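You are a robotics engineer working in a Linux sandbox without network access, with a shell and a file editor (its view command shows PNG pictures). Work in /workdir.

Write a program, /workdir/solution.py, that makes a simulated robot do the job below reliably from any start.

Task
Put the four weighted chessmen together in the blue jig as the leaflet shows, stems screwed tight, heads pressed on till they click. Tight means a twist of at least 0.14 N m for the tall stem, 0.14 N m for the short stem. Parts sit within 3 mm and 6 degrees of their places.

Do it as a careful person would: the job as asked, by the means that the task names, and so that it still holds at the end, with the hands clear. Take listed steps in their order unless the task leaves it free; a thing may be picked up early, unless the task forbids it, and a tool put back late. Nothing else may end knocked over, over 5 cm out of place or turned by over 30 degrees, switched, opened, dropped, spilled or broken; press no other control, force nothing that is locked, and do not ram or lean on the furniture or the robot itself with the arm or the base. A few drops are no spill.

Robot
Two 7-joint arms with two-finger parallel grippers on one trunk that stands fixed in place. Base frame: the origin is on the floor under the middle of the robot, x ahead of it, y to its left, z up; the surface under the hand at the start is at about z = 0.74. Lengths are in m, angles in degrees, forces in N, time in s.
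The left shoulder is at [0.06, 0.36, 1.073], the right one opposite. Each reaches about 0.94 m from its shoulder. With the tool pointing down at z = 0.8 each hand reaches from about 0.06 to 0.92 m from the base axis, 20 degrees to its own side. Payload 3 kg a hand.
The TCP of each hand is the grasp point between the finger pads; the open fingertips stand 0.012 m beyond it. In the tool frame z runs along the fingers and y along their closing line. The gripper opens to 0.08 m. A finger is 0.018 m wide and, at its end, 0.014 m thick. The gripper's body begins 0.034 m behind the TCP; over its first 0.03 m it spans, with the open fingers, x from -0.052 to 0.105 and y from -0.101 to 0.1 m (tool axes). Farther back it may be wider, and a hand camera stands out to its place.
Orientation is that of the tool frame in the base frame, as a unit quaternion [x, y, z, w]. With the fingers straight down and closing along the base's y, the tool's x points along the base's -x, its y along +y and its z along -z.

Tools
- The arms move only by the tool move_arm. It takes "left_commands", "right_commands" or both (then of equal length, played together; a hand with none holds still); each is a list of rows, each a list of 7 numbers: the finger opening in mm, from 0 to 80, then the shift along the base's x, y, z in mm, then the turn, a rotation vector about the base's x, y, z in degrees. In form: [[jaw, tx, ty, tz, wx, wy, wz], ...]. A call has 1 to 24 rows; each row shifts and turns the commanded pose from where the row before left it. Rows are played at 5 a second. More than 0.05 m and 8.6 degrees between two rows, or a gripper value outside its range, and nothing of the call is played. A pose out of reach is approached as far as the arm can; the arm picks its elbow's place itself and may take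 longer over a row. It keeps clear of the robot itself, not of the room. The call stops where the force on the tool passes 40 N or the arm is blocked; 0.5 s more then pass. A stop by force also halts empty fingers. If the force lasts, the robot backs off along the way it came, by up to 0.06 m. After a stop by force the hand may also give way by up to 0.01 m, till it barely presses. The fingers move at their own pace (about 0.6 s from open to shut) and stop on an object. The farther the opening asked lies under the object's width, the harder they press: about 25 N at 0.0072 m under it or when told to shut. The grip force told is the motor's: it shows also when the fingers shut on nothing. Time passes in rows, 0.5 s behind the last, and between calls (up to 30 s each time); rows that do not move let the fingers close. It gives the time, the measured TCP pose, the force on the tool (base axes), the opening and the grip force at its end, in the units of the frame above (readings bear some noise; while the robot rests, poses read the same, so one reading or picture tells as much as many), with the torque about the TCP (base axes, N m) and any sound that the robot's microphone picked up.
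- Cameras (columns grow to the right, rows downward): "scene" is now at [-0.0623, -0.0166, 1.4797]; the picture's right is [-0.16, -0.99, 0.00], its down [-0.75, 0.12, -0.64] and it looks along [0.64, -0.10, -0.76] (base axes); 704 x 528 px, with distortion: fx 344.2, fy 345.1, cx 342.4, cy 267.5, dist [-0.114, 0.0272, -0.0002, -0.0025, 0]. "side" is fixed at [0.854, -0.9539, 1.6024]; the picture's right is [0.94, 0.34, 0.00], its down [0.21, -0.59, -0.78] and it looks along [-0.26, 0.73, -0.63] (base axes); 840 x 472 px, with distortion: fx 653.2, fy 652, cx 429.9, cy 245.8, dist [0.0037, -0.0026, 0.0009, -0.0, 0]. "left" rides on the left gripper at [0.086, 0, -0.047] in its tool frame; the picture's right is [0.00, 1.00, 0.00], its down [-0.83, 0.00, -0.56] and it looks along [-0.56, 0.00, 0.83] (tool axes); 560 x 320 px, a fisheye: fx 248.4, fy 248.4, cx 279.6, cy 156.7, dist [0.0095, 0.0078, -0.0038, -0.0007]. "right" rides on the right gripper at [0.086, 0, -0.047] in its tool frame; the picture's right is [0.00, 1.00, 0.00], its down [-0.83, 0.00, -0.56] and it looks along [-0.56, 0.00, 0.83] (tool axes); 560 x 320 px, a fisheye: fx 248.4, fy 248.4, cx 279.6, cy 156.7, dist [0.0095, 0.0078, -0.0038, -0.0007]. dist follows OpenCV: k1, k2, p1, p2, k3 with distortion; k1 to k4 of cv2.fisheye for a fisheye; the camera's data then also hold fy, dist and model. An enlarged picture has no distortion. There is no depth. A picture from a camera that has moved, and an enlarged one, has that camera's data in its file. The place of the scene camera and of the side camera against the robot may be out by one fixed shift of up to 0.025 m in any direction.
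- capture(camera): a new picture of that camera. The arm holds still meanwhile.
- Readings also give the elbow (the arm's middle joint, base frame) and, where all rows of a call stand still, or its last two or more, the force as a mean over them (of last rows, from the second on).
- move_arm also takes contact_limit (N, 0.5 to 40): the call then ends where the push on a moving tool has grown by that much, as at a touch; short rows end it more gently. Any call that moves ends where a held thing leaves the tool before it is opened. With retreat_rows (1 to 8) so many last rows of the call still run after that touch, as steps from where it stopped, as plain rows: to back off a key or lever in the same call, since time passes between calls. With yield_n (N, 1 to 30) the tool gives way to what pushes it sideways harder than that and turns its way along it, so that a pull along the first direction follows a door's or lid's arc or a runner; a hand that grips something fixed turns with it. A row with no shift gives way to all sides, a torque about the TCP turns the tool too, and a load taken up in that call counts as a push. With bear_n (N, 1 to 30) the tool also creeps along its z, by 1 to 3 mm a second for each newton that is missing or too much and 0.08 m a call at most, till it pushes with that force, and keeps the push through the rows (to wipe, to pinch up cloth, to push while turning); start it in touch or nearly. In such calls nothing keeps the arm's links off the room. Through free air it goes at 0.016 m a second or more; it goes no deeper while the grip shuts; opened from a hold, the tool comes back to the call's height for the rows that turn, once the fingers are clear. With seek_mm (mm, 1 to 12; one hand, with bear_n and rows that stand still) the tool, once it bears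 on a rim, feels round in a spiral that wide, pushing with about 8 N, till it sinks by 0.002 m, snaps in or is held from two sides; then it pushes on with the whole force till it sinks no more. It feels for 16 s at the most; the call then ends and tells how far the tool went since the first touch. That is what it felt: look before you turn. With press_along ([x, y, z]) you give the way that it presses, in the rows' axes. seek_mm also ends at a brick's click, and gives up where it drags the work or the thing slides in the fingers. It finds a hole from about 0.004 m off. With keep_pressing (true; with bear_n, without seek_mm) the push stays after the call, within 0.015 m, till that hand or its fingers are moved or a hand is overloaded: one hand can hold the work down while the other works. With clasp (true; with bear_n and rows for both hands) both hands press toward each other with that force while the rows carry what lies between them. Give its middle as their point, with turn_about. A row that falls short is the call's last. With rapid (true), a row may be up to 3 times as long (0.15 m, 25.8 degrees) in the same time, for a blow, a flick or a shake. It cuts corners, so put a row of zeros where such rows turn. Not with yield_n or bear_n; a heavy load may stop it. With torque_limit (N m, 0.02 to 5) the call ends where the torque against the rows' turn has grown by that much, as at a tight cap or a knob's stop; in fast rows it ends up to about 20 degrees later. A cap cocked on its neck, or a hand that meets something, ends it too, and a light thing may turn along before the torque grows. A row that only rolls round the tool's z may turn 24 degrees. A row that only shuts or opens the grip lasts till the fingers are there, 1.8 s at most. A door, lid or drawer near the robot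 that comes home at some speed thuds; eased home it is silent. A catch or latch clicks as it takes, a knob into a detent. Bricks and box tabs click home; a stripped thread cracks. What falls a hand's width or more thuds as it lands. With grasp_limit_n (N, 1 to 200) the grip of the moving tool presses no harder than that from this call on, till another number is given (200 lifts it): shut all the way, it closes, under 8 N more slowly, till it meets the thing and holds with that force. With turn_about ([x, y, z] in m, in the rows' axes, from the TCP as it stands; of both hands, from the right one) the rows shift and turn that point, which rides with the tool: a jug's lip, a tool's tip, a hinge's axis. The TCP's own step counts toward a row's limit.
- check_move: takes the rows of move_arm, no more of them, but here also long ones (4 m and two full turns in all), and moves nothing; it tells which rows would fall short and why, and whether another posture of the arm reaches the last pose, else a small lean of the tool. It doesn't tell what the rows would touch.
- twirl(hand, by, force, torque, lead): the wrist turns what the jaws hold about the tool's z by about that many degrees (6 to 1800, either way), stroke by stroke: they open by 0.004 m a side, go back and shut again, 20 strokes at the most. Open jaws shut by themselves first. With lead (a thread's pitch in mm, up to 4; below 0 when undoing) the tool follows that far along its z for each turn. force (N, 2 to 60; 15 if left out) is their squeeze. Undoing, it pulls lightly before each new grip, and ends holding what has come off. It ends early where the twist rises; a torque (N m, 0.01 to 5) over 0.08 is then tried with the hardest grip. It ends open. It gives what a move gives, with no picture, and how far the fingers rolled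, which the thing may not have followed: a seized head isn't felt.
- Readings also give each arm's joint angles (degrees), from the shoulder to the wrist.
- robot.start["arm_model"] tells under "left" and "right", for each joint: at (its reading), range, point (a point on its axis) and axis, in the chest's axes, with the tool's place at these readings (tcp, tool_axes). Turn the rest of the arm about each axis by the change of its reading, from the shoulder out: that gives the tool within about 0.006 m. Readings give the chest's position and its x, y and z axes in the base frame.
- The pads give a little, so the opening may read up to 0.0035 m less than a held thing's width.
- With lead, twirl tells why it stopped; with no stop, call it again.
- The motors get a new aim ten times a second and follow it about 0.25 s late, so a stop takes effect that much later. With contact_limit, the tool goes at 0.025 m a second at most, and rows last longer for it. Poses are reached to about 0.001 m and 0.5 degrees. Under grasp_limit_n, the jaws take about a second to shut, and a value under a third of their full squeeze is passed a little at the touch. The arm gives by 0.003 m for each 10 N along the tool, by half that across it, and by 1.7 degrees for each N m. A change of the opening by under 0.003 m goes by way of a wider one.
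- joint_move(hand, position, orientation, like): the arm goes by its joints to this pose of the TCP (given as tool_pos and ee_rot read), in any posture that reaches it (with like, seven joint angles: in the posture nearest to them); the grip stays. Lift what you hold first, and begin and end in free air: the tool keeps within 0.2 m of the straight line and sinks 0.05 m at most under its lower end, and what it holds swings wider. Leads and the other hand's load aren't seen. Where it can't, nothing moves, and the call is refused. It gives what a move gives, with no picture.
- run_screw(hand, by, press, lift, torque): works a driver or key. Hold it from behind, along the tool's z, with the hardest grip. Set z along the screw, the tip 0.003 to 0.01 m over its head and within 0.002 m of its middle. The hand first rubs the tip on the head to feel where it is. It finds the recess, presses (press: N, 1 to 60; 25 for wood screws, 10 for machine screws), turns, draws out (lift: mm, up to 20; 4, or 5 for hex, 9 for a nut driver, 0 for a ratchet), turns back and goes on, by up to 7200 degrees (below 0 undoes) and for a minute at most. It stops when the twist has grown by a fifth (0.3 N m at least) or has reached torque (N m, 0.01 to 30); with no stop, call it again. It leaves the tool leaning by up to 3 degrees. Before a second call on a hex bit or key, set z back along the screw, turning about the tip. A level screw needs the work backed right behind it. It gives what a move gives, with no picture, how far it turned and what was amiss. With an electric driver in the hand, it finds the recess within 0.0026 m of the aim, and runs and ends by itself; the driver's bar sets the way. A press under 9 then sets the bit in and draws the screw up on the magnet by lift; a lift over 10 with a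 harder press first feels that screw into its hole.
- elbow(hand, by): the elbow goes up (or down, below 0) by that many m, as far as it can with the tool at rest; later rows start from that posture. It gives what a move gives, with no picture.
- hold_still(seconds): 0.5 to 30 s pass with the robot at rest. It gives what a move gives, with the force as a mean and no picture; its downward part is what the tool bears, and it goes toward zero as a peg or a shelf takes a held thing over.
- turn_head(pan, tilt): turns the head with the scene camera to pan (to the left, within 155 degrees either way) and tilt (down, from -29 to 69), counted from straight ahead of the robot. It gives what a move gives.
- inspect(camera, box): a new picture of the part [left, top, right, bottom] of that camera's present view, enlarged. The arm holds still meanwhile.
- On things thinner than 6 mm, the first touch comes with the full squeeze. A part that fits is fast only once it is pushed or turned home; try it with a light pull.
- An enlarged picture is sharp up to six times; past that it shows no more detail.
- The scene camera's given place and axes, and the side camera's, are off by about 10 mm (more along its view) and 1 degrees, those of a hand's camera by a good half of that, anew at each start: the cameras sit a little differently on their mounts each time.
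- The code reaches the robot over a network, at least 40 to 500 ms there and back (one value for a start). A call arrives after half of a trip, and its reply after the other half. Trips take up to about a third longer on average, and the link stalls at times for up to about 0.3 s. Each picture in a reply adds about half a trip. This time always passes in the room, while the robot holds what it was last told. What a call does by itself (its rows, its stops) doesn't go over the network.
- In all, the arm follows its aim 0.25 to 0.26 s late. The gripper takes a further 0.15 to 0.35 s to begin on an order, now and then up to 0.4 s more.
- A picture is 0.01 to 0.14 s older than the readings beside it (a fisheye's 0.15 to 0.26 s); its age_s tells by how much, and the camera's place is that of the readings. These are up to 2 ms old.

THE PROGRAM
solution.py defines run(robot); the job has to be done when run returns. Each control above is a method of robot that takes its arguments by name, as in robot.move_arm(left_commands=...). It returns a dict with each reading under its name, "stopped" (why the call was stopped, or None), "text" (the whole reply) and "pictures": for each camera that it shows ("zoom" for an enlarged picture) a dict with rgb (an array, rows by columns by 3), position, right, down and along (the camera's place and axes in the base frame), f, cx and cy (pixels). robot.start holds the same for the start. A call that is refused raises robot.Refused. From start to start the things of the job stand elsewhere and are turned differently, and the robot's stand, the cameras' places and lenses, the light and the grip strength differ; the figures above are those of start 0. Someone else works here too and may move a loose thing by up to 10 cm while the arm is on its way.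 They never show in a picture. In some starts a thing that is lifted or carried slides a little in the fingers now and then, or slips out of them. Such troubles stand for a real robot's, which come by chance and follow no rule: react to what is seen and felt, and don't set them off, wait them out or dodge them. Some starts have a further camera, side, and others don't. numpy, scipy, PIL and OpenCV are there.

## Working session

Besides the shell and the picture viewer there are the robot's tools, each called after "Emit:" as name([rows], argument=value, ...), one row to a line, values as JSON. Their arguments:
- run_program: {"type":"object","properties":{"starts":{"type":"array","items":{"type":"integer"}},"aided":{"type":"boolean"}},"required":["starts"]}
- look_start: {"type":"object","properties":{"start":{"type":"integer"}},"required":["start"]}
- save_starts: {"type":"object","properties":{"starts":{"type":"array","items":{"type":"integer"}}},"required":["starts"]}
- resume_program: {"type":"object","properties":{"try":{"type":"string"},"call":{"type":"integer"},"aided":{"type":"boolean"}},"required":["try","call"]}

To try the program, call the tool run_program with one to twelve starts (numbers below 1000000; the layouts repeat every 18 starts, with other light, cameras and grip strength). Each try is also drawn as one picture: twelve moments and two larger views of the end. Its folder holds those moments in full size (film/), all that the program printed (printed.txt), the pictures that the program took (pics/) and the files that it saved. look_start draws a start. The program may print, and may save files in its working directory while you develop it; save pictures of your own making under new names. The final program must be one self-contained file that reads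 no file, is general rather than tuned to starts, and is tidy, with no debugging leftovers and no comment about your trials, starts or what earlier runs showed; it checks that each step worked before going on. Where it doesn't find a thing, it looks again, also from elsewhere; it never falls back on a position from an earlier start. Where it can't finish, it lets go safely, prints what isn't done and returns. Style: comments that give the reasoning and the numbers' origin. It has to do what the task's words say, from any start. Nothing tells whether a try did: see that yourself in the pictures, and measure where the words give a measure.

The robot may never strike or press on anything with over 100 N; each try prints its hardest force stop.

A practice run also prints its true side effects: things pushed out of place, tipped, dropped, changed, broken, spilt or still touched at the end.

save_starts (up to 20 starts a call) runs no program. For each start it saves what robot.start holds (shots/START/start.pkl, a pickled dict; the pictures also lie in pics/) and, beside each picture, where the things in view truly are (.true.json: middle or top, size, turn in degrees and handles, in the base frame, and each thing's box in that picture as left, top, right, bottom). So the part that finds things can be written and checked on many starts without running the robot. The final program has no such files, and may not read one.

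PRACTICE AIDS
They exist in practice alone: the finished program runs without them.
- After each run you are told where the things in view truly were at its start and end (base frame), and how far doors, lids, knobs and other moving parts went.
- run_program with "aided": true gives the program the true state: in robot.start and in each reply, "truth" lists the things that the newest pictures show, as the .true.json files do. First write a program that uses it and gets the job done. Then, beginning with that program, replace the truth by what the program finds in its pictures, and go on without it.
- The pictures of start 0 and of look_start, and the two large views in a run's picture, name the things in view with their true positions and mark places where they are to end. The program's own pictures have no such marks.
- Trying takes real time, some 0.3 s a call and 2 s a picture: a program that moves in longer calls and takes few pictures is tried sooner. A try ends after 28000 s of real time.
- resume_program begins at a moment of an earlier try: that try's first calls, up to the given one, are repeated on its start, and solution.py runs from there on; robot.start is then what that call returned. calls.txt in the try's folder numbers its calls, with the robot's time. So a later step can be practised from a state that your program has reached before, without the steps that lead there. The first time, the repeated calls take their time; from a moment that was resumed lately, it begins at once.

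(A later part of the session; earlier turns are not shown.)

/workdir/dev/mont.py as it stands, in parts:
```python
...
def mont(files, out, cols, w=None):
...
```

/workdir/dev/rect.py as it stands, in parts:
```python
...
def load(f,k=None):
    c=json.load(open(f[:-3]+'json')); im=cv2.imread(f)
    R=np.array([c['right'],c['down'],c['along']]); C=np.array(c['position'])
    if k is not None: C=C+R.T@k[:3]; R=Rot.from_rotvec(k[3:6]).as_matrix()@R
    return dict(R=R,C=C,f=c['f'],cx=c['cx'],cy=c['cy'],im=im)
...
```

```bash
cd /workdir && cat dev/e7.py dev/jigfit.py dev/rect.py dev/mont.py dev/showlog.sh
```

```text
class H:
    def __init__(s,robot,h,log):
        s.r=robot; s.h=h; s.log=log; s.last=robot.start; s.jaw=min(80,robot.start[h+'_opening']*1000); s.sync()
    def meas(s): return np.array(s.last[s.h+'_tool_pos'])*1000, Rot.from_quat(s.last[s.h+'_ee_rot']).as_matrix()
    def sync(s): s.p,s.R=s.meas()
    def note(s,tag):
        r=s.last; h=s.h
        extra=[l for l in r['text'].split('\n') if not l.startswith(('left','right_','time_s','chest','head pan','right joints','stops so'))]
        print('%6.1f'%r['time_s'],h[0],tag,np.round(s.meas()[0],1),'F',r[h+'_wrist_force'],'T',r[h+'_wrist_torque'],'o',r[h+'_opening'],extra,file=s.log,flush=True)
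    def raw(s,rows,tag='',**k):
        s.last=s.r.move_arm(**{s.h+'_commands':[[float(x) for x in q] for q in rows]},**k)
        if tag or s.last['stopped']: s.note(tag)
        return s.last
    def go(s,p,R=None,step=35,tag='',**k):
        R=s.R if R is None else R; p=np.array(p,float)
        d=p-s.p; w=Rot.from_matrix(R@s.R.T).as_rotvec(degrees=True)
        n=max(1,math.ceil(np.linalg.norm(d)/step),math.ceil(np.linalg.norm(w)/8.4))
        rows=[[s.jaw,*(d/n),*(w/n)]]*n
        for i in range(0,n,24):
            r=s.raw(rows[i:i+24],tag,**k)
            if r['stopped']: s.sync(); return r
        s.p,s.R=p,R
        return r
    def settle(s,p,tol=0.35):
        for k in range(6):
            e=np.array(p)-s.meas()[0]
            if np.linalg.norm(e[:2])<tol: break
            s.go(s.p+0.7*e)
        s.note('settled %d err %s'%(k,np.round(e,1)))
    def grip(s,j,tag='grip',**k): s.jaw=j; return s.raw([[j,0,0,0,0,0,0]],tag,**k)
    def truth(s,name,near):
        r=s.r.capture(camera=s.h)
        T=[t for t in r['truth'] if t['name']==name]
        t=min(T,key=lambda t:np.linalg.norm(np.array(t['centre'][:2])*1000-near[:2])); print('   truth',t,file=s.log,flush=True); return t
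    def pick(s,name,near,z,yaw,jaw):
        R=Rz(yaw)@DOWN; s.jaw=jaw
        s.go([s.p[0],s.p[1],max(900,s.p[2])]); s.go([*near,880],R)
        xy=np.array(s.truth(name,np.array(near))['centre'][:2])*1000
        s.go([*xy,860]); s.go([*xy,z+2],step=25); s.settle([*xy,z]); s.grip(0)
        off=s.R.T@(np.array([*xy,740])-s.meas()[0]); off[1]=0
        s.go([*xy,880],step=20,tag='lifted'); return off
def run(robot):
    log=open('log.txt','w'); L=H(robot,'left',log); R=H(robot,'right',log)
    K=np.array([594.4,64.7])
    R.go([400,-450,1000])
    def place(h,off,yaw,z,name,force=4,over=6):
        Rr=Rz(yaw)@DOWN; p=np.array([*K,z])-Rr@off
        h.go([p[0],p[1],max(880,p[2]+30)],Rr,step=25); h.go(p+[0,0,over+8],step=20); h.settle(p+[0,0,over+2]); h.truth(name,K)
        h.go(h.p-[0,0,over+5],step=2,contact_limit=force,tag='down, home %.1f'%p[2]); h.truth(name,K)
        return p
    off=L.pick('large foot',[477,100],740+14-7.5+11.5,38,66)
    p=place(L,off,30,748,'large foot')
    if L.meas()[0][2]>p[2]+2.5:
        L.raw([[0,0,0,0,0,0,0]]*2,'seek',bear_n=8,seek_mm=3); L.sync(); L.truth('large foot',K)
    L.grip(58); L.go(L.p+[0,0,60]); L.truth('large foot',K)
    off=L.pick('large steel weight',[625,199],753.5,0,44)
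    p=place(L,off,0,762,'large steel weight',over=21)
    if L.meas()[0][2]>p[2]+2.5:
        L.raw([[0,0,0,0,0,0,0]]*2,'seek',bear_n=5,seek_mm=3); L.sync()
    L.grip(40); L.go(L.p+[0,0,60]); L.truth('large steel weight',K)
    L.go([L.p[0],L.p[1],950]); L.go([400,450,1000])
    off=R.pick('tall stem',[554,-399],740+56,0,40)
    p=place(R,off,0,762,'tall stem',over=21)
    R.raw([[0,0,0,0,0,0,0]]*6,'bear',bear_n=5); R.sync(); R.truth('tall stem',K)
    # turn by rows while bearing
    R.raw([[0,0,0,0,0,0,-20]]*6,'bear turn',bear_n=5); R.sync(); R.truth('tall stem',K); print(R.last['text'],file=log)
    for k in range(4):
        R.last=robot.twirl(hand='right',by=720,lead=2,torque=0.2); R.note('twirl'); print(R.last['right_joint angles'],file=log); R.truth('tall stem',K)
        if 'twist' in R.last['text']: break
    R.sync(); R.jaw=40; R.go(R.p+[0,0,80]); R.go([400,-450,1000],DOWN)
    L.sync()
    L.jaw=44; L.go([647,96,900]); t=L.truth('king head',np.array([647,96]))
    off=L.pick('king head',np.array(t['centre'][:2])*1000,740+24,t['yaw']-180,44)
    p=place(L,off,90,835,'king head',over=9)
    for k in range(14):
        L.go(L.p-[0,0,1],tag='press')
        if 'click' in L.last['text'] or L.last['left_wrist_force'][2]>33: break
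    L.truth('king head',K)
    L.raw([[0,0,0,0,0,0,0]]*4,'still')
    L.go(L.meas()[0]); L.note('relax')
    L.go(L.p,Rz(10)@L.R,tag='turn'); L.truth('king head',K)
    for k in range(5): L.go(L.p+[0,0,0.7],tag='pull')
    L.truth('king head',K)
    L.grip(44); L.go(L.p+[0,0,70]); L.truth('king head',K)
    log.close()
import json, glob, numpy as np, cv2
from scipy.spatial.transform import Rotation as Rot
from scipy.optimize import least_squares
files=sorted(glob.glob('runs/008_start0/pics/*zoom.png'))[:11]
V=[]
for f in files:
    c=json.load(open(f[:-3]+'json')); im=cv2.imread(f)[:,:,::-1].astype(np.float32)
    R=np.array([c['right'],c['down'],c['along']]); u,_,vt=np.linalg.svd(R); R=u@vt
    V.append(dict(R=R,C=np.array(c['position']),f=c['f'],cx=c['cx'],cy=c['cy'],im=cv2.GaussianBlur(im,(0,0),0.7)))
def proj(v,P,k):
    R=Rot.from_rotvec(k[3:6]).as_matrix()@v['R']; C=v['C']+v['R'].T@k[:3]
    X=(P-C)@R.T; f=v['f']*(1+k[6]); return np.c_[f*X[:,0]/X[:,2]+v['cx'],f*X[:,1]/X[:,2]+v['cy']]
# g: x,y,yaw, L, Wfront, Wback, H, pitch, aL, aS, z0, depth
def edges(g):
    L,Wf,Wb,H,pitch,aL,aS,z0,dep=g[3:12]; E=[]
    c=[(-Wf,-L/2),(Wb,-L/2),(Wb,L/2),(-Wf,L/2)]
    for i in range(4):
        a,b=c[i],c[(i+1)%4]; n=np.array([b[1]-a[1],a[0]-b[0],0]); n=n/np.linalg.norm(n)
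        E.append(((*a,H),(*b,H),n,'top',30 if i%2 else 10)); E.append(((*a,0),(*b,0),n,'bot',30 if i%2 else 10))
    for j in range(4):
        r=(aL if j<2 else aS)/np.sqrt(3); y=(1.5-j)*pitch
        for i in range(6):
            t0,t1=np.radians(30+60*i),np.radians(90+60*i); tm=(t0+t1)/2
            for kind,z in (('pk',H),('pf',H-dep)):
                E.append(((r*np.cos(t0),y+r*np.sin(t0),z),(r*np.cos(t1),y+r*np.sin(t1),z),np.array([np.cos(tm),np.sin(tm),0]),kind,5))
    P=[];N=[];K=[]
    for a,b,n,kind,m in E:
        t=np.linspace(0.15,0.85,m)[:,None] if m==5 else np.linspace(0.03,0.97,m)[:,None]
        P.append(np.array(a)*(1-t)+np.array(b)*t); N+= [n]*m; K+=[kind]*m
    Rz=Rot.from_euler('z',g[2]).as_matrix()
    return np.vstack(P)@Rz.T+[g[0],g[1],z0],np.array(N)@Rz.T,np.array(K)
def match(v,g,k,rng,kinds):
    P,N,K=edges(g); facing=((v['C']-P)*N).sum(1)>0
    use=((K=='top')&~facing)|((K=='bot')&facing)|(K=='pk')|((K=='pf')&~facing)
    use&=np.isin(K,kinds)
    idx=np.where(use)[0]; P,N,K=P[idx],N[idx],K[idx]
    uv=proj(v,P,k); t=proj(v,P+1e-3*np.cross([0,0,1],N),k)-uv; t/=np.linalg.norm(t,axis=1)[:,None]
    n=np.c_[t[:,1],-t[:,0]]; n*=np.sign(((proj(v,P+1e-3*N,k)-uv)*n).sum(1))[:,None]
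    s=np.arange(-rng,rng+.01,0.5)
    prof=0
    for o in (-2,-1,0,1,2):
        q=uv[:,None]+n[:,None]*s[None,:,None]+t[:,None]*o
        prof=prof+cv2.remap(v['im'],q[...,0].astype(np.float32),q[...,1].astype(np.float32),cv2.INTER_LINEAR)/5
    sig=np.where(np.isin(K,['pk','pf'])[:,None],prof[...,2]*np.where(K=='pk',1,-1)[:,None],prof[...,0]-prof[...,2])
    gr=np.gradient(sig,axis=1)*2; j=gr[:,1:-1].argmax(1)+1; ar=np.arange(len(j))
    a,b,c=gr[ar,j-1],gr[ar,j],gr[ar,j+1]; d=s[j]+0.5*np.clip((a-c)/(2*(a-2*b+c)-1e-9),-1,1)
    ok=(b>np.where(np.isin(K,['pk','pf']),4,15))&(uv.min(1)>rng+3)&(uv.max(1)<557-rng)
    return idx[ok],(uv+n*d[:,None])[ok],n[ok],K[ok]
v=V[1]
def back(u,z):
    d=v['R'].T@np.array([(u[0]-v['cx'])/v['f'],(u[1]-v['cy'])/v['f'],1]); return v['C']+d*(z-v['C'][2])/d[2]
s=560/330
for u in ((9,113),(297,113),(298,190),(9,191),(44,156),(116,156),(189,156),(261,156)): print(back(np.array(u)*s,0.754))
g=np.array([0.604,-0.04,0,0.28,0.043,0.033,0.014,0.07,0.047,0.041,0.74,0.006]); k=np.zeros(7)
g[:2]=back(np.array([153,156])*s,0.754)[:2]
for it,(rng,kinds,free) in enumerate([(25,['top','bot'],[0,1,2]),(15,['top','bot'],[0,1,2,3,4,6]),(8,['top','bot'],[0,1,2,3,4,6]),(6,['top','bot','pk'],list(range(11)))]+[(3,['top','bot','pk','pf'],list(range(12)))]*3):
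    M=[match(v,g,k,rng,kinds) for v in V]
    def res(x):
        gg=g.copy(); gg[free]=x[7:]; P=edges(gg)[0]
        kk=x[:7].copy()
        return np.concatenate([((proj(v,P[m[0]],kk)-m[1])*m[2]).sum(1) for v,m in zip(V,M)]+[[kk[6]*(1e4 if it<5 else 1)]])
    r=least_squares(res,np.r_[k,g[free]],loss='soft_l1',f_scale=0.3,x_scale=1e-3)
    k=r.x[:7]; g[free]=r.x[7:]
    print(it,'med',np.median(abs(r.fun)).round(3),'k',(k[:3]*1e3).round(2),np.degrees(k[3:6]).round(3),k[6].round(4),'g',(g*1e3).round(2))
P=edges(g)[0]
for v,m in zip(V,M):
    e=((proj(v,P[m[0]],k)-m[1])*m[2]).sum(1); print(len(e),np.median(abs(e)).round(2),{kk:np.median(e[m[3]==kk]).round(2) for kk in set(m[3])})
np.save('dev/k008.npy',k)
import json, numpy as np, cv2, sys
sys.path.insert(0,'dev')
from mont import mont
from scipy.spatial.transform import Rotation as Rot
def load(f,k=None):
    c=json.load(open(f[:-3]+'json')); im=cv2.imread(f)
    R=np.array([c['right'],c['down'],c['along']]); C=np.array(c['position'])
    if k is not None: C=C+R.T@k[:3]; R=Rot.from_rotvec(k[3:6]).as_matrix()@R
    return dict(R=R,C=C,f=c['f'],cx=c['cx'],cy=c['cy'],im=im)
def rect(v,P,w,z0,z1,ppm,grid=5,gamma=0.7):
    d=np.array(P[:2])-v['C'][:2]; d/=np.linalg.norm(d); e=np.array([d[1],-d[0],0])
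    s=np.arange(-w,w,1/ppm); z=np.arange(z1,z0,-1/ppm)
    Q=np.array(P)+s[None,:,None]*e*1e-3+z[:,None,None]*np.array([0,0,1e-3])
    X=(Q-v['C'])@v['R'].T
    im=cv2.remap(v['im'],(v['f']*X[...,0]/X[...,2]+v['cx']).astype(np.float32),(v['f']*X[...,1]/X[...,2]+v['cy']).astype(np.float32),cv2.INTER_CUBIC)
    im=(255*(im/255)**gamma).astype(np.uint8); o=im.copy()
    for g in range(-w//grid*grid,w,grid): cv2.line(o,(int((g+w)*ppm),0),(int((g+w)*ppm),im.shape[0]),(0,0,255) if g==0 else (255,255,0),1)
    for g in range(z0//grid*grid,z1,grid):
        cv2.line(o,(0,int((z1-g)*ppm)),(im.shape[1],int((z1-g)*ppm)),(0,0,255) if g==0 else (255,255,0),1)
    im=cv2.addWeighted(im,0.65,o,0.35,0)
    for g in range(z0//grid*grid,z1,grid*(1 if grid*ppm>30 else 2)): cv2.putText(im,str(g),(2,int((z1-g)*ppm)+4),0,0.4,(0,0,0),1)
    return im
if __name__=='__main__':
    k=np.load('dev/k008.npy'); a='runs/006_start0/pics/'; b='runs/008_start0/pics/'
    ims=[rect(load(a+'018_zoom.png'),[0.3695,-0.0308,0.74],25,-5,90,10),rect(load(b+'060_zoom.png',k),[0.501,-0.233,0.74],25,-5,90,10),rect(load(a+'197_zoom.png'),[0.3713,-0.0303,0.74],25,-5,90,10),rect(load(b+'094_zoom.png'),[0.647,0.096,0.74],25,-5,90,10)]
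    mont(ims,'pics/a.png',4)
    ims=[rect(load(a+'116_zoom.png'),[0.3686,-0.031,0.74],20,-5,40,12),rect(load('runs/007_start0/pics/098_zoom.png'),[0.372,-0.032,0.74],20,-5,40,12),rect(load(b+'066_zoom.png',k),[0.666,-0.201,0.74],20,-10,45,12),rect(load(b+'088_zoom.png'),[0.509,-0.02,0.74],20,-5,40,12)]
    mont(ims,'pics/b.png',4)
    ims=[rect(load(b+'074_zoom.png'),[0.45,-0.17,0.95],140,-20,260,3,10,1),rect(load(b+'081_zoom.png'),[0.45,-0.17,0.95],140,-20,260,3,10,1)]
    mont(ims,'pics/c.png',2)
import sys, cv2, numpy as np
def mont(files, out, cols, w=None):
    ims=[cv2.imread(f) if isinstance(f,str) else f for f in files]
    if w: ims=[cv2.resize(i,(w,int(i.shape[0]*w/i.shape[1])),interpolation=cv2.INTER_AREA) for i in ims]
    H=max(i.shape[0] for i in ims); W=max(i.shape[1] for i in ims)
    rows=(len(ims)+cols-1)//cols
    m=np.zeros((rows*H,cols*W,3),np.uint8)
    for k,i in enumerate(ims):
        m[k//cols*H:k//cols*H+i.shape[0],k%cols*W:k%cols*W+i.shape[1]]=i
        if isinstance(files[k],str): cv2.putText(m,files[k].split('/')[-1][:-4],(k%cols*W+4,k//cols*H+14),0,0.45,(0,0,255),1)
    cv2.imwrite(out,m)
if __name__=='__main__':
    mont(sys.argv[4:],sys.argv[1],int(sys.argv[2]),int(sys.argv[3]))
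grep -v '^left\|^right_\|^chest\|^head\|^time' $1 | sed "s/'size': \[[^]]*\], //; s/, 'box.*//; s/the commanded pose now lies on the row's line, as far along as the tool got//; s/the force on the tool changed by as much as was asked/contact/; s/'name': //; s/'centre': //; s/'foot_top_z': //" | cut -c1-260
```

```bash
cd /workdir && python3 -c "
import pickle, json
s=pickle.load(open('shots/0/start.pkl','rb'))
for k,v in s.items():
    if k=='pictures':
        for c,p in v.items(): print(c,{a:(b if a!='rgb' else b.shape) for a,b in p.items()})
    elif k=='text': pass
    else: print(k,v)
"; ls shots/0/pics; head -c 1500 shots/0/pics/000_scene.true.json; cat runs/009_start0/log.txt | head -30 | cut -c1-250
```

```text
stopped None
time_s 0.0
left_tool_pos [0.5503, 0.2257, 0.9863]
left_ee_rot [0.0, 1.0, 0.0, 0.0]
left_wrist_force [-0.3, -0.1, -0.1]
left_wrist_torque [-0.01, -0.02, -0.05]
left_opening 0.08
left_grip_force 0.0
left_joint angles [10.7, -0.4, 4.7, 132.5, 0.0, 47.9, 15.3]
left_elbow [0.139, 0.3367, 1.3901]
right_tool_pos [0.488, -0.1741, 1.0317]
right_ee_rot [0.0, 1.0, 0.0, 0.0]
right_wrist_force [0.0, -0.3, 0.6]
right_wrist_torque [0.04, 0.02, 0.0]
right_opening 0.0798
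right_grip_force 0.1
right_joint angles [17.1, -11.2, 6.3, 137.4, 1.5, 53.8, 22.3]
right_elbow [0.0772, -0.345, 1.3985]
chest position [-0.0, 0.0, 1.073]
chest axes [[1.0, 0.0004, 0.0], [-0.0004, 1.0, 0.0], [0.0, 0.0, 1.0]]
head pan, tilt [-9.2, 49.8]
scene {'position': array([-0.0623, -0.0166,  1.4797]), 'right': array([-0.1602, -0.9871,  0.    ]), 'down': array([-0.7544,  0.1224, -0.6449]), 'along': array([ 0.6366, -0.1033, -0.7643]), 'f': 344.2, 'cx': 342.4, 'cy': 267.5, 'fy': 345.1, 'dist': array([-0.114 ,  0.0272, -0.0002, -0.0025,  0.    ]), 'model': 'radial', 'age_s': 0.023, 'rgb': (528, 704, 3)}
right {'position': array([ 0.4026, -0.1737,  1.0797]), 'right': array([-8.e-04,  1.e+00,  2.e-04]), 'down': array([8.273e-01, 5.000e-04, 5.619e-01]), 'along': array([ 5.619e-01,  6.000e-04, -8.273e-01]), 'f': 248.4, 'cx': 279.6, 'cy': 156.7, 'fy': 248.4, 'dist': array([ 0.0095,  0.0078, -0.0038, -0.0007]), 'model': 'fisheye', 'age_s': 0.197, 'rgb': (320, 560, 3)}
left {'position': array([0.4649, 0.226 , 1.0344]), 'right': array([-0.0011,  1.    ,  0.    ]), 'down': array([0.8274, 0.0009, 0.5616]), 'along': array([ 5.616e-01,  6.000e-04, -8.274e-01]), 'f': 248.4, 'cx': 279.6, 'cy': 156.7, 'fy': 248.4, 'dist': array([ 0.0095,  0.0078, -0.0038, -0.0007]), 'model': 'fisheye', 'age_s': 0.182, 'rgb': (320, 560, 3)}
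side {'position': array([ 0.854 , -0.9539,  1.6024]), 'right': array([0.9412, 0.3379, 0.    ]), 'down': array([ 0.2131, -0.5935, -0.7761]), 'along': array([-0.2623,  0.7304, -0.6306]), 'f': 653.2, 'cx': 429.9, 'cy': 245.8, 'fy': 652.0, 'dist': array([ 0.0037, -0.0026,  0.0009, -0.    ,  0.    ]), 'model': 'radial', 'age_s': 0.031, 'rgb': (472, 840, 3)}
arm_model {'left': {'at': [10.66, -0.37, 4.69, 132.47, 0.03, 47.89, 15.35], 'range': [[-164.0, 164.0], [-99.0, 99.0], [-164.0, 164.0], [6.0, 174.0], [-164.0, 164.0], [-33.0, 179.0], [-209.0, 119.0]], 'point': [[0.06, 0.36, 0.0], [0.06, 0.36, 0.0], [0.058, 0.3604, 0.316], [0.1376, 0.3385, 0.3165], [0.4657, 0.2486, 0.1202], [0.4657, 0.2486, 0.1202], [0.5505, 0.2254, 0.0132]], 'axis': [[0.0, 0.0, -1.0], [0.1849, 0.9828, 0.0], [0.0063, -0.0012, -1.0], [0.2647, 0.9643, 0.0005], [-0.7155, 0.196, 0.6705], [0.2643, 0.9645, 0.0001], [0.0, -0.0001, 1.0]], 'slides': [False, False, False, False, False, False, False], 'tcp': [0.5505, 0.2254, -0.0868], 'tool_axes': [[-1.0, -0.0004, 0.0], [-0.0004, 1.0, 0.0001], [0.0, 0.0001, -1.0]]}, 'right': {'at': [17.05, -11.24, 6.26, 137.35, 1.52, 53.82, 22.28], 'range': [[-164.0, 164.0], [-99.0, 99.0], [-164.0, 164.0], [6.0, 174.0], [-164.0, 164.0], [-33.0, 179.0], [-209.0, 119.0]], 'point': [[0.06, -0.36, 0.0], [0.06, -0.36, 0.0], [0.0011, -0.3781, 0.3099], [0.0754, -0.3459, 0.3259], [0.4064, -0.2077, 0.1659], [0.4064, -0.2077, 0.1659], [0.4878, -0.1743, 0.0589]], 'axis': [[0.0, 0.0, 1.0], [-0.2933, 0.956, 0.0], [-0.1864, -0.0572, 0.9808], [-0.3938, 0.919, -0.0213], [0.7469, 0.3064, -0.5902], [-0.3794, 0.9252, 0.0002], [0.0001, 0.0002, -1.0]], 'slides': [False, False, False, False, False, False, False], 'tcp': [0.4878, -0.1743, -0.0411], 'tool_axes': [[-1.0, -0.0002, -0.0001], [-0.0002, 1.0, 0.0002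], [0.0001, 0.0002, -1.0]]}}
000_left.json
000_left.png
000_left.true.json
000_right.json
000_right.png
000_right.true.json
000_scene.json
000_scene.png
000_scene.true.json
000_side.json
000_side.png
000_side.true.json
{"time_s": 0.0, "things": [{"name": "large foot", "centre": [0.477, 0.1, 0.757], "size": [0.053, 0.046, 0.034], "yaw": 38.0, "tilt": 0, "foot_top_z": [0.74, 0.774], "box": [254, 289, 275, 308]}, {"name": "large steel weight", "centre": [0.625, 0.199, 0.745], "size": [0.028, 0.028, 0.01], "yaw": -172.0, "tilt": 0, "foot_top_z": [0.74, 0.75], "box": [223, 256, 234, 266]}, {"name": "large foot", "centre": [0.692, 0.275, 0.757], "size": [0.053, 0.046, 0.034], "yaw": 27.0, "tilt": 0, "foot_top_z": [0.74, 0.774], "box": [194, 239, 213, 254]}, {"name": "large steel weight", "centre": [0.697, 0.173, 0.745], "size": [0.028, 0.028, 0.01], "yaw": 80.0, "tilt": 0, "foot_top_z": [0.74, 0.75], "box": [233, 237, 244, 246]}, {"name": "small foot", "centre": [0.784, 0.235, 0.757], "size": [0.046, 0.04, 0.034], "yaw": -167.0, "tilt": 0, "foot_top_z": [0.74, 0.774], "box": [212, 217, 227, 230]}, {"name": "small steel weight", "centre": [0.595, 0.141, 0.745], "size": [0.023, 0.023, 0.01], "yaw": -55.0, "tilt": 0, "foot_top_z": [0.74, 0.75], "box": [244, 262, 254, 270]}, {"name": "small foot", "centre": [0.466, 0.226, 0.757], "size": [0.046, 0.04, 0.034], "yaw": -72.0, "tilt": 0, "foot_top_z": [0.74, 0.774], "box": [205, 299, 224, 317]}, {"name": "small steel weight", "centre": [0.765, -0.211, 0.745], "size": [0.023, 0.023, 0.01], "yaw": 21.0, "tilt": 0, "foot_top_z": [0.74, 0.75], "box": [358, 210, 365, 216]}, {"name": "tall stem", "centre": [0.554, -0.399, 0.78], "size": [0.038, 0.038, 0.081],    truth {'name': 'large foot', 'centre': [0.477, 0.1, 0.757], 'size': [0.053, 0.046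, 0.034], 'yaw': 38.0, 'tilt': 0, 'foot_top_z': [0.74, 0.774]}
   9.0 l settled 1 err [-0.1  0.  -0.4] [477.1 100.  758.4] F [-0.3, -0.8, 0.5] T [-0.02, -0.02, -0.02] o 0.066 []
  10.8 l grip [477.2 100.8 758.5] F [0.4, -1.3, -0.1] T [0.03, 0.0, 0.0] o 0.0452 []
  13.0 l lifted [476.6 100.5 881.4] F [-0.9, -0.1, 0.3] T [-0.03, 0.0, 0.01] o 0.0452 []
  17.1 l settled 1 err [-0.   0.3 -1.3] [595.1  64.4 775.8] F [-0.1, -0.6, -0.4] T [0.0, 0.0, 0.0] o 0.0452 []
   truth {'name': 'large foot', 'centre': [0.595, 0.065, 0.775], 'size': [0.053, 0.046, 0.034], 'yaw': 0.0, 'tilt': 0, 'foot_top_z': [0.758, 0.792]}
  19.1 l down, home 766.5 [594.5  63.9 771.6] F [-0.2, 0.4, -0.8] T [-0.02, -0.03, 0.0] o 0.0452 ["stopped in row 5 (left hand): the force on the tool changed by as much as was asked; the commanded pose now lies on the row's line, as far along as the
   truth {'name': 'large foot', 'centre': [0.594, 0.064, 0.77], 'size': [0.053, 0.046, 0.034], 'yaw': 0.0, 'tilt': 0, 'foot_top_z': [0.753, 0.787]}
  36.6 l seek [598.   64.1 771. ] F [0.9, 0.6, 7.2] T [-0.02, -0.18, 0.06] o 0.0452 ['the left tool went since the first touch: [0.0027, 0.0005, -0.0006]']
   truth {'name': 'large foot', 'centre': [0.598, 0.064, 0.77], 'size': [0.053, 0.046, 0.034], 'yaw': -1.0, 'tilt': 1, 'foot_top_z': [0.753, 0.788]}
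  38.5 l grip [597.8  64.1 771. ] F [-0.3, -0.9, 0.9] T [0.01, 0.02, -0.02] o 0.0584 []
   truth {'name': 'large foot', 'centre': [0.597, 0.064, 0.77], 'size': [0.053, 0.046, 0.034], 'yaw': -1.0, 'tilt': 2, 'foot_top_z': [0.752, 0.788]}
   truth {'name': 'large steel weight', 'centre': [0.625, 0.199, 0.745], 'size': [0.028, 0.028, 0.01], 'yaw': -172.0, 'tilt': 0, 'foot_top_z': [0.74, 0.75]}
  49.8 l settled 5 err [ 0.3 -0.1  0. ] [624.7 199.1 753.5] F [-0.2, 0.0, -0.1] T [-0.02, 0.0, -0.02] o 0.0441 []
  51.5 l grip [624.6 199.  753.4] F [0.2, 1.2, -0.2] T [-0.01, 0.0, 0.03] o 0.0269 []
  53.6 l lifted [623.6 198.3 875.3] F [0.6, -0.3, -1.0] T [-0.01, 0.03, -0.01] o 0.0269 []
  62.0 l settled 5 err [ 0.   0.4 -1.2] [594.   64.4 799.5] F [-1.3, 0.3, 9.9] T [0.0, -0.07, -0.03] o 0.0269 []
   truth {'name': 'large steel weight', 'centre': [0.594, 0.065, 0.791], 'size': [0.028, 0.028, 0.01], 'yaw': -172.0, 'tilt': 5, 'foot_top_z': [0.785, 0.797]}
  63.4 l down, home 775.4 [593.4  65.2 796.4] F [0.1, -0.8, 0.0] T [0.02, 0.02, -0.03] o 0.0272 ["stopped in row 3 (left hand): the force on the tool changed by as much as was asked; the commanded pose now lies on the row's line, as far along as the 
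   truth {'name': 'large steel weight', 'centre': [0.594, 0.065, 0.789], 'size': [0.028, 0.028, 0.01], 'yaw': -169.0, 'tilt': 18, 'foot_top_z': [0.779, 0.798]}
  67.4 l seek [594.7  65.1 781.9] F [0.8, 0.0, 0.5] T [-0.03, -0.01, -0.02] o 0.0272 ['the left tool went since the first touch: [0.0013, -0.0004, -0.0067]', 'stopped in row 2 (left hand): it sank and bears again, or is held from two sides; the comma
  68.6 l grip [594.6  65.1 781.8] F [0.4, 0.5, 0.4] T [-0.03, -0.01, -0.01] o 0.0399 []
   truth {'name': 'large steel weight', 'centre': [0.597, 0.064, 0.771], 'size': [0.028, 0.028, 0.01], 'yaw': -168.0, 'tilt': 10, 'foot_top_z': [0.763, 0.779]}
   truth {'name': 'tall stem', 'centre': [0.554, -0.399, 0.78], 'size': [0.038, 0.038, 0.081], 'yaw': -5.0, 'tilt': 0, 'foot_top_z': [0.74, 0.821]}
  80.9 r settled 1 err [-0.1  0.1 -1.1] [ 554.1 -399.1  797.1] F [-0.1, 0.6, 0.8] T [-0.01, 0.04, -0.02] o 0.0399 []
  82.3 r grip [ 554.1 -399.2  797.3] F [1.1, -0.2, 0.6] T [0.01, -0.01, 0.02] o 0.0141 []
  84.0 r lifted [ 554.6 -398.5  881.6] F [0.3, -0.1, -0.5] T [0.04, 0.0, -0.01] o 0.0141 []
  94.6 r settled 5 err [-0.5  0.   0.5] [594.1  65.  843. ] F [0.1, 0.6, 0.2] T [0.02, 0.01, -0.02] o 0.0141 []
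   truth {'name': 'tall stem', 'centre': [0.593, 0.065, 0.826], 'size': [0.038, 0.038, 0.081], 'yaw': -4.0, 'tilt': 0, 'foot_top_z': [0.786, 0.867]}
  96.8 r down, home 819.3 [595.2  65.5 834.1] F [0.9, 0.3, 0.1] T [-0.02, -0.08, 0.02] o 0.0141 ["stopped in row 7 (right hand): the force on the tool changed by as much as was asked; the commanded pose now lies on the row's line, as far along as the
```

View /workdir/start0/pics/000_scene.png

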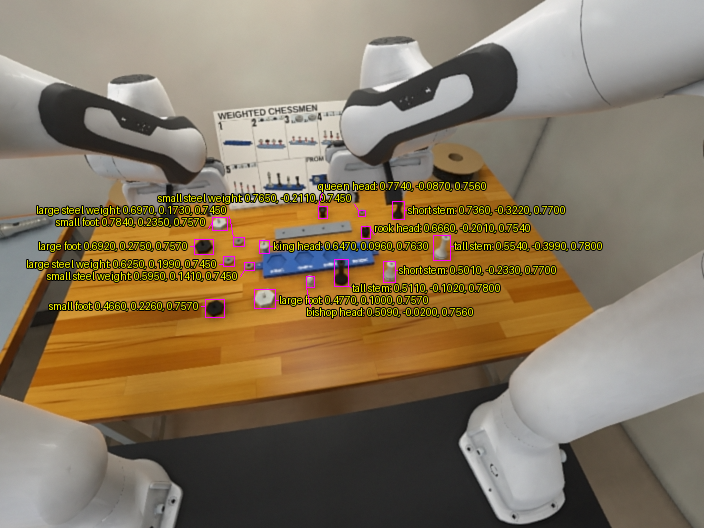

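```bash
cd /workdir && cat > dev/truth.py <<'E'
import json,glob,numpy as np
def things(s):
    T={}
    for f in glob.glob(f'shots/{s}/pics/*.true.json'):
        for t in json.load(open(f))['things']:
            T[(t['name'],tuple(t['centre']))]=t
    return list(T.values())
E
python3 - <<'E'
import sys; sys.path.insert(0,'/workdir/dev')
from truth import *
import cv2,pickle
ims=[]
for s in range(18):
    im=np.full((330,560,3),255,np.uint8)
    def uv(x,y): return (int(280-y*500),int(330-(x-0.3)*500))
    for sy in (0.36,-0.36): cv2.circle(im,uv(0.06,sy),int(0.79*500),(200,200,200),1)
    T=things(s)
    for t in T:
        n=t['name']; c=(0,0,255) if 'foot' in n else (0,160,0) if 'weight' in n else (255,0,0) if 'stem' in n else (200,0,200)
        cv2.circle(im,uv(*t['centre'][:2]),int(min(t['size'][:2])*250),c,1)
        cv2.putText(im,n[0],uv(*t['centre'][:2]),0,0.35,c,1)
    cv2.putText(im,f'{s} n={len(T)}',(5,15),0,0.5,(0,0,0),1)
    cv2.rectangle(im,(0,0),(559,329),(0,0,0),1)
    ims.append(im)
from mont import mont
mont(ims,'pics/layouts.png',3)
E
```

```text
(no output)
```

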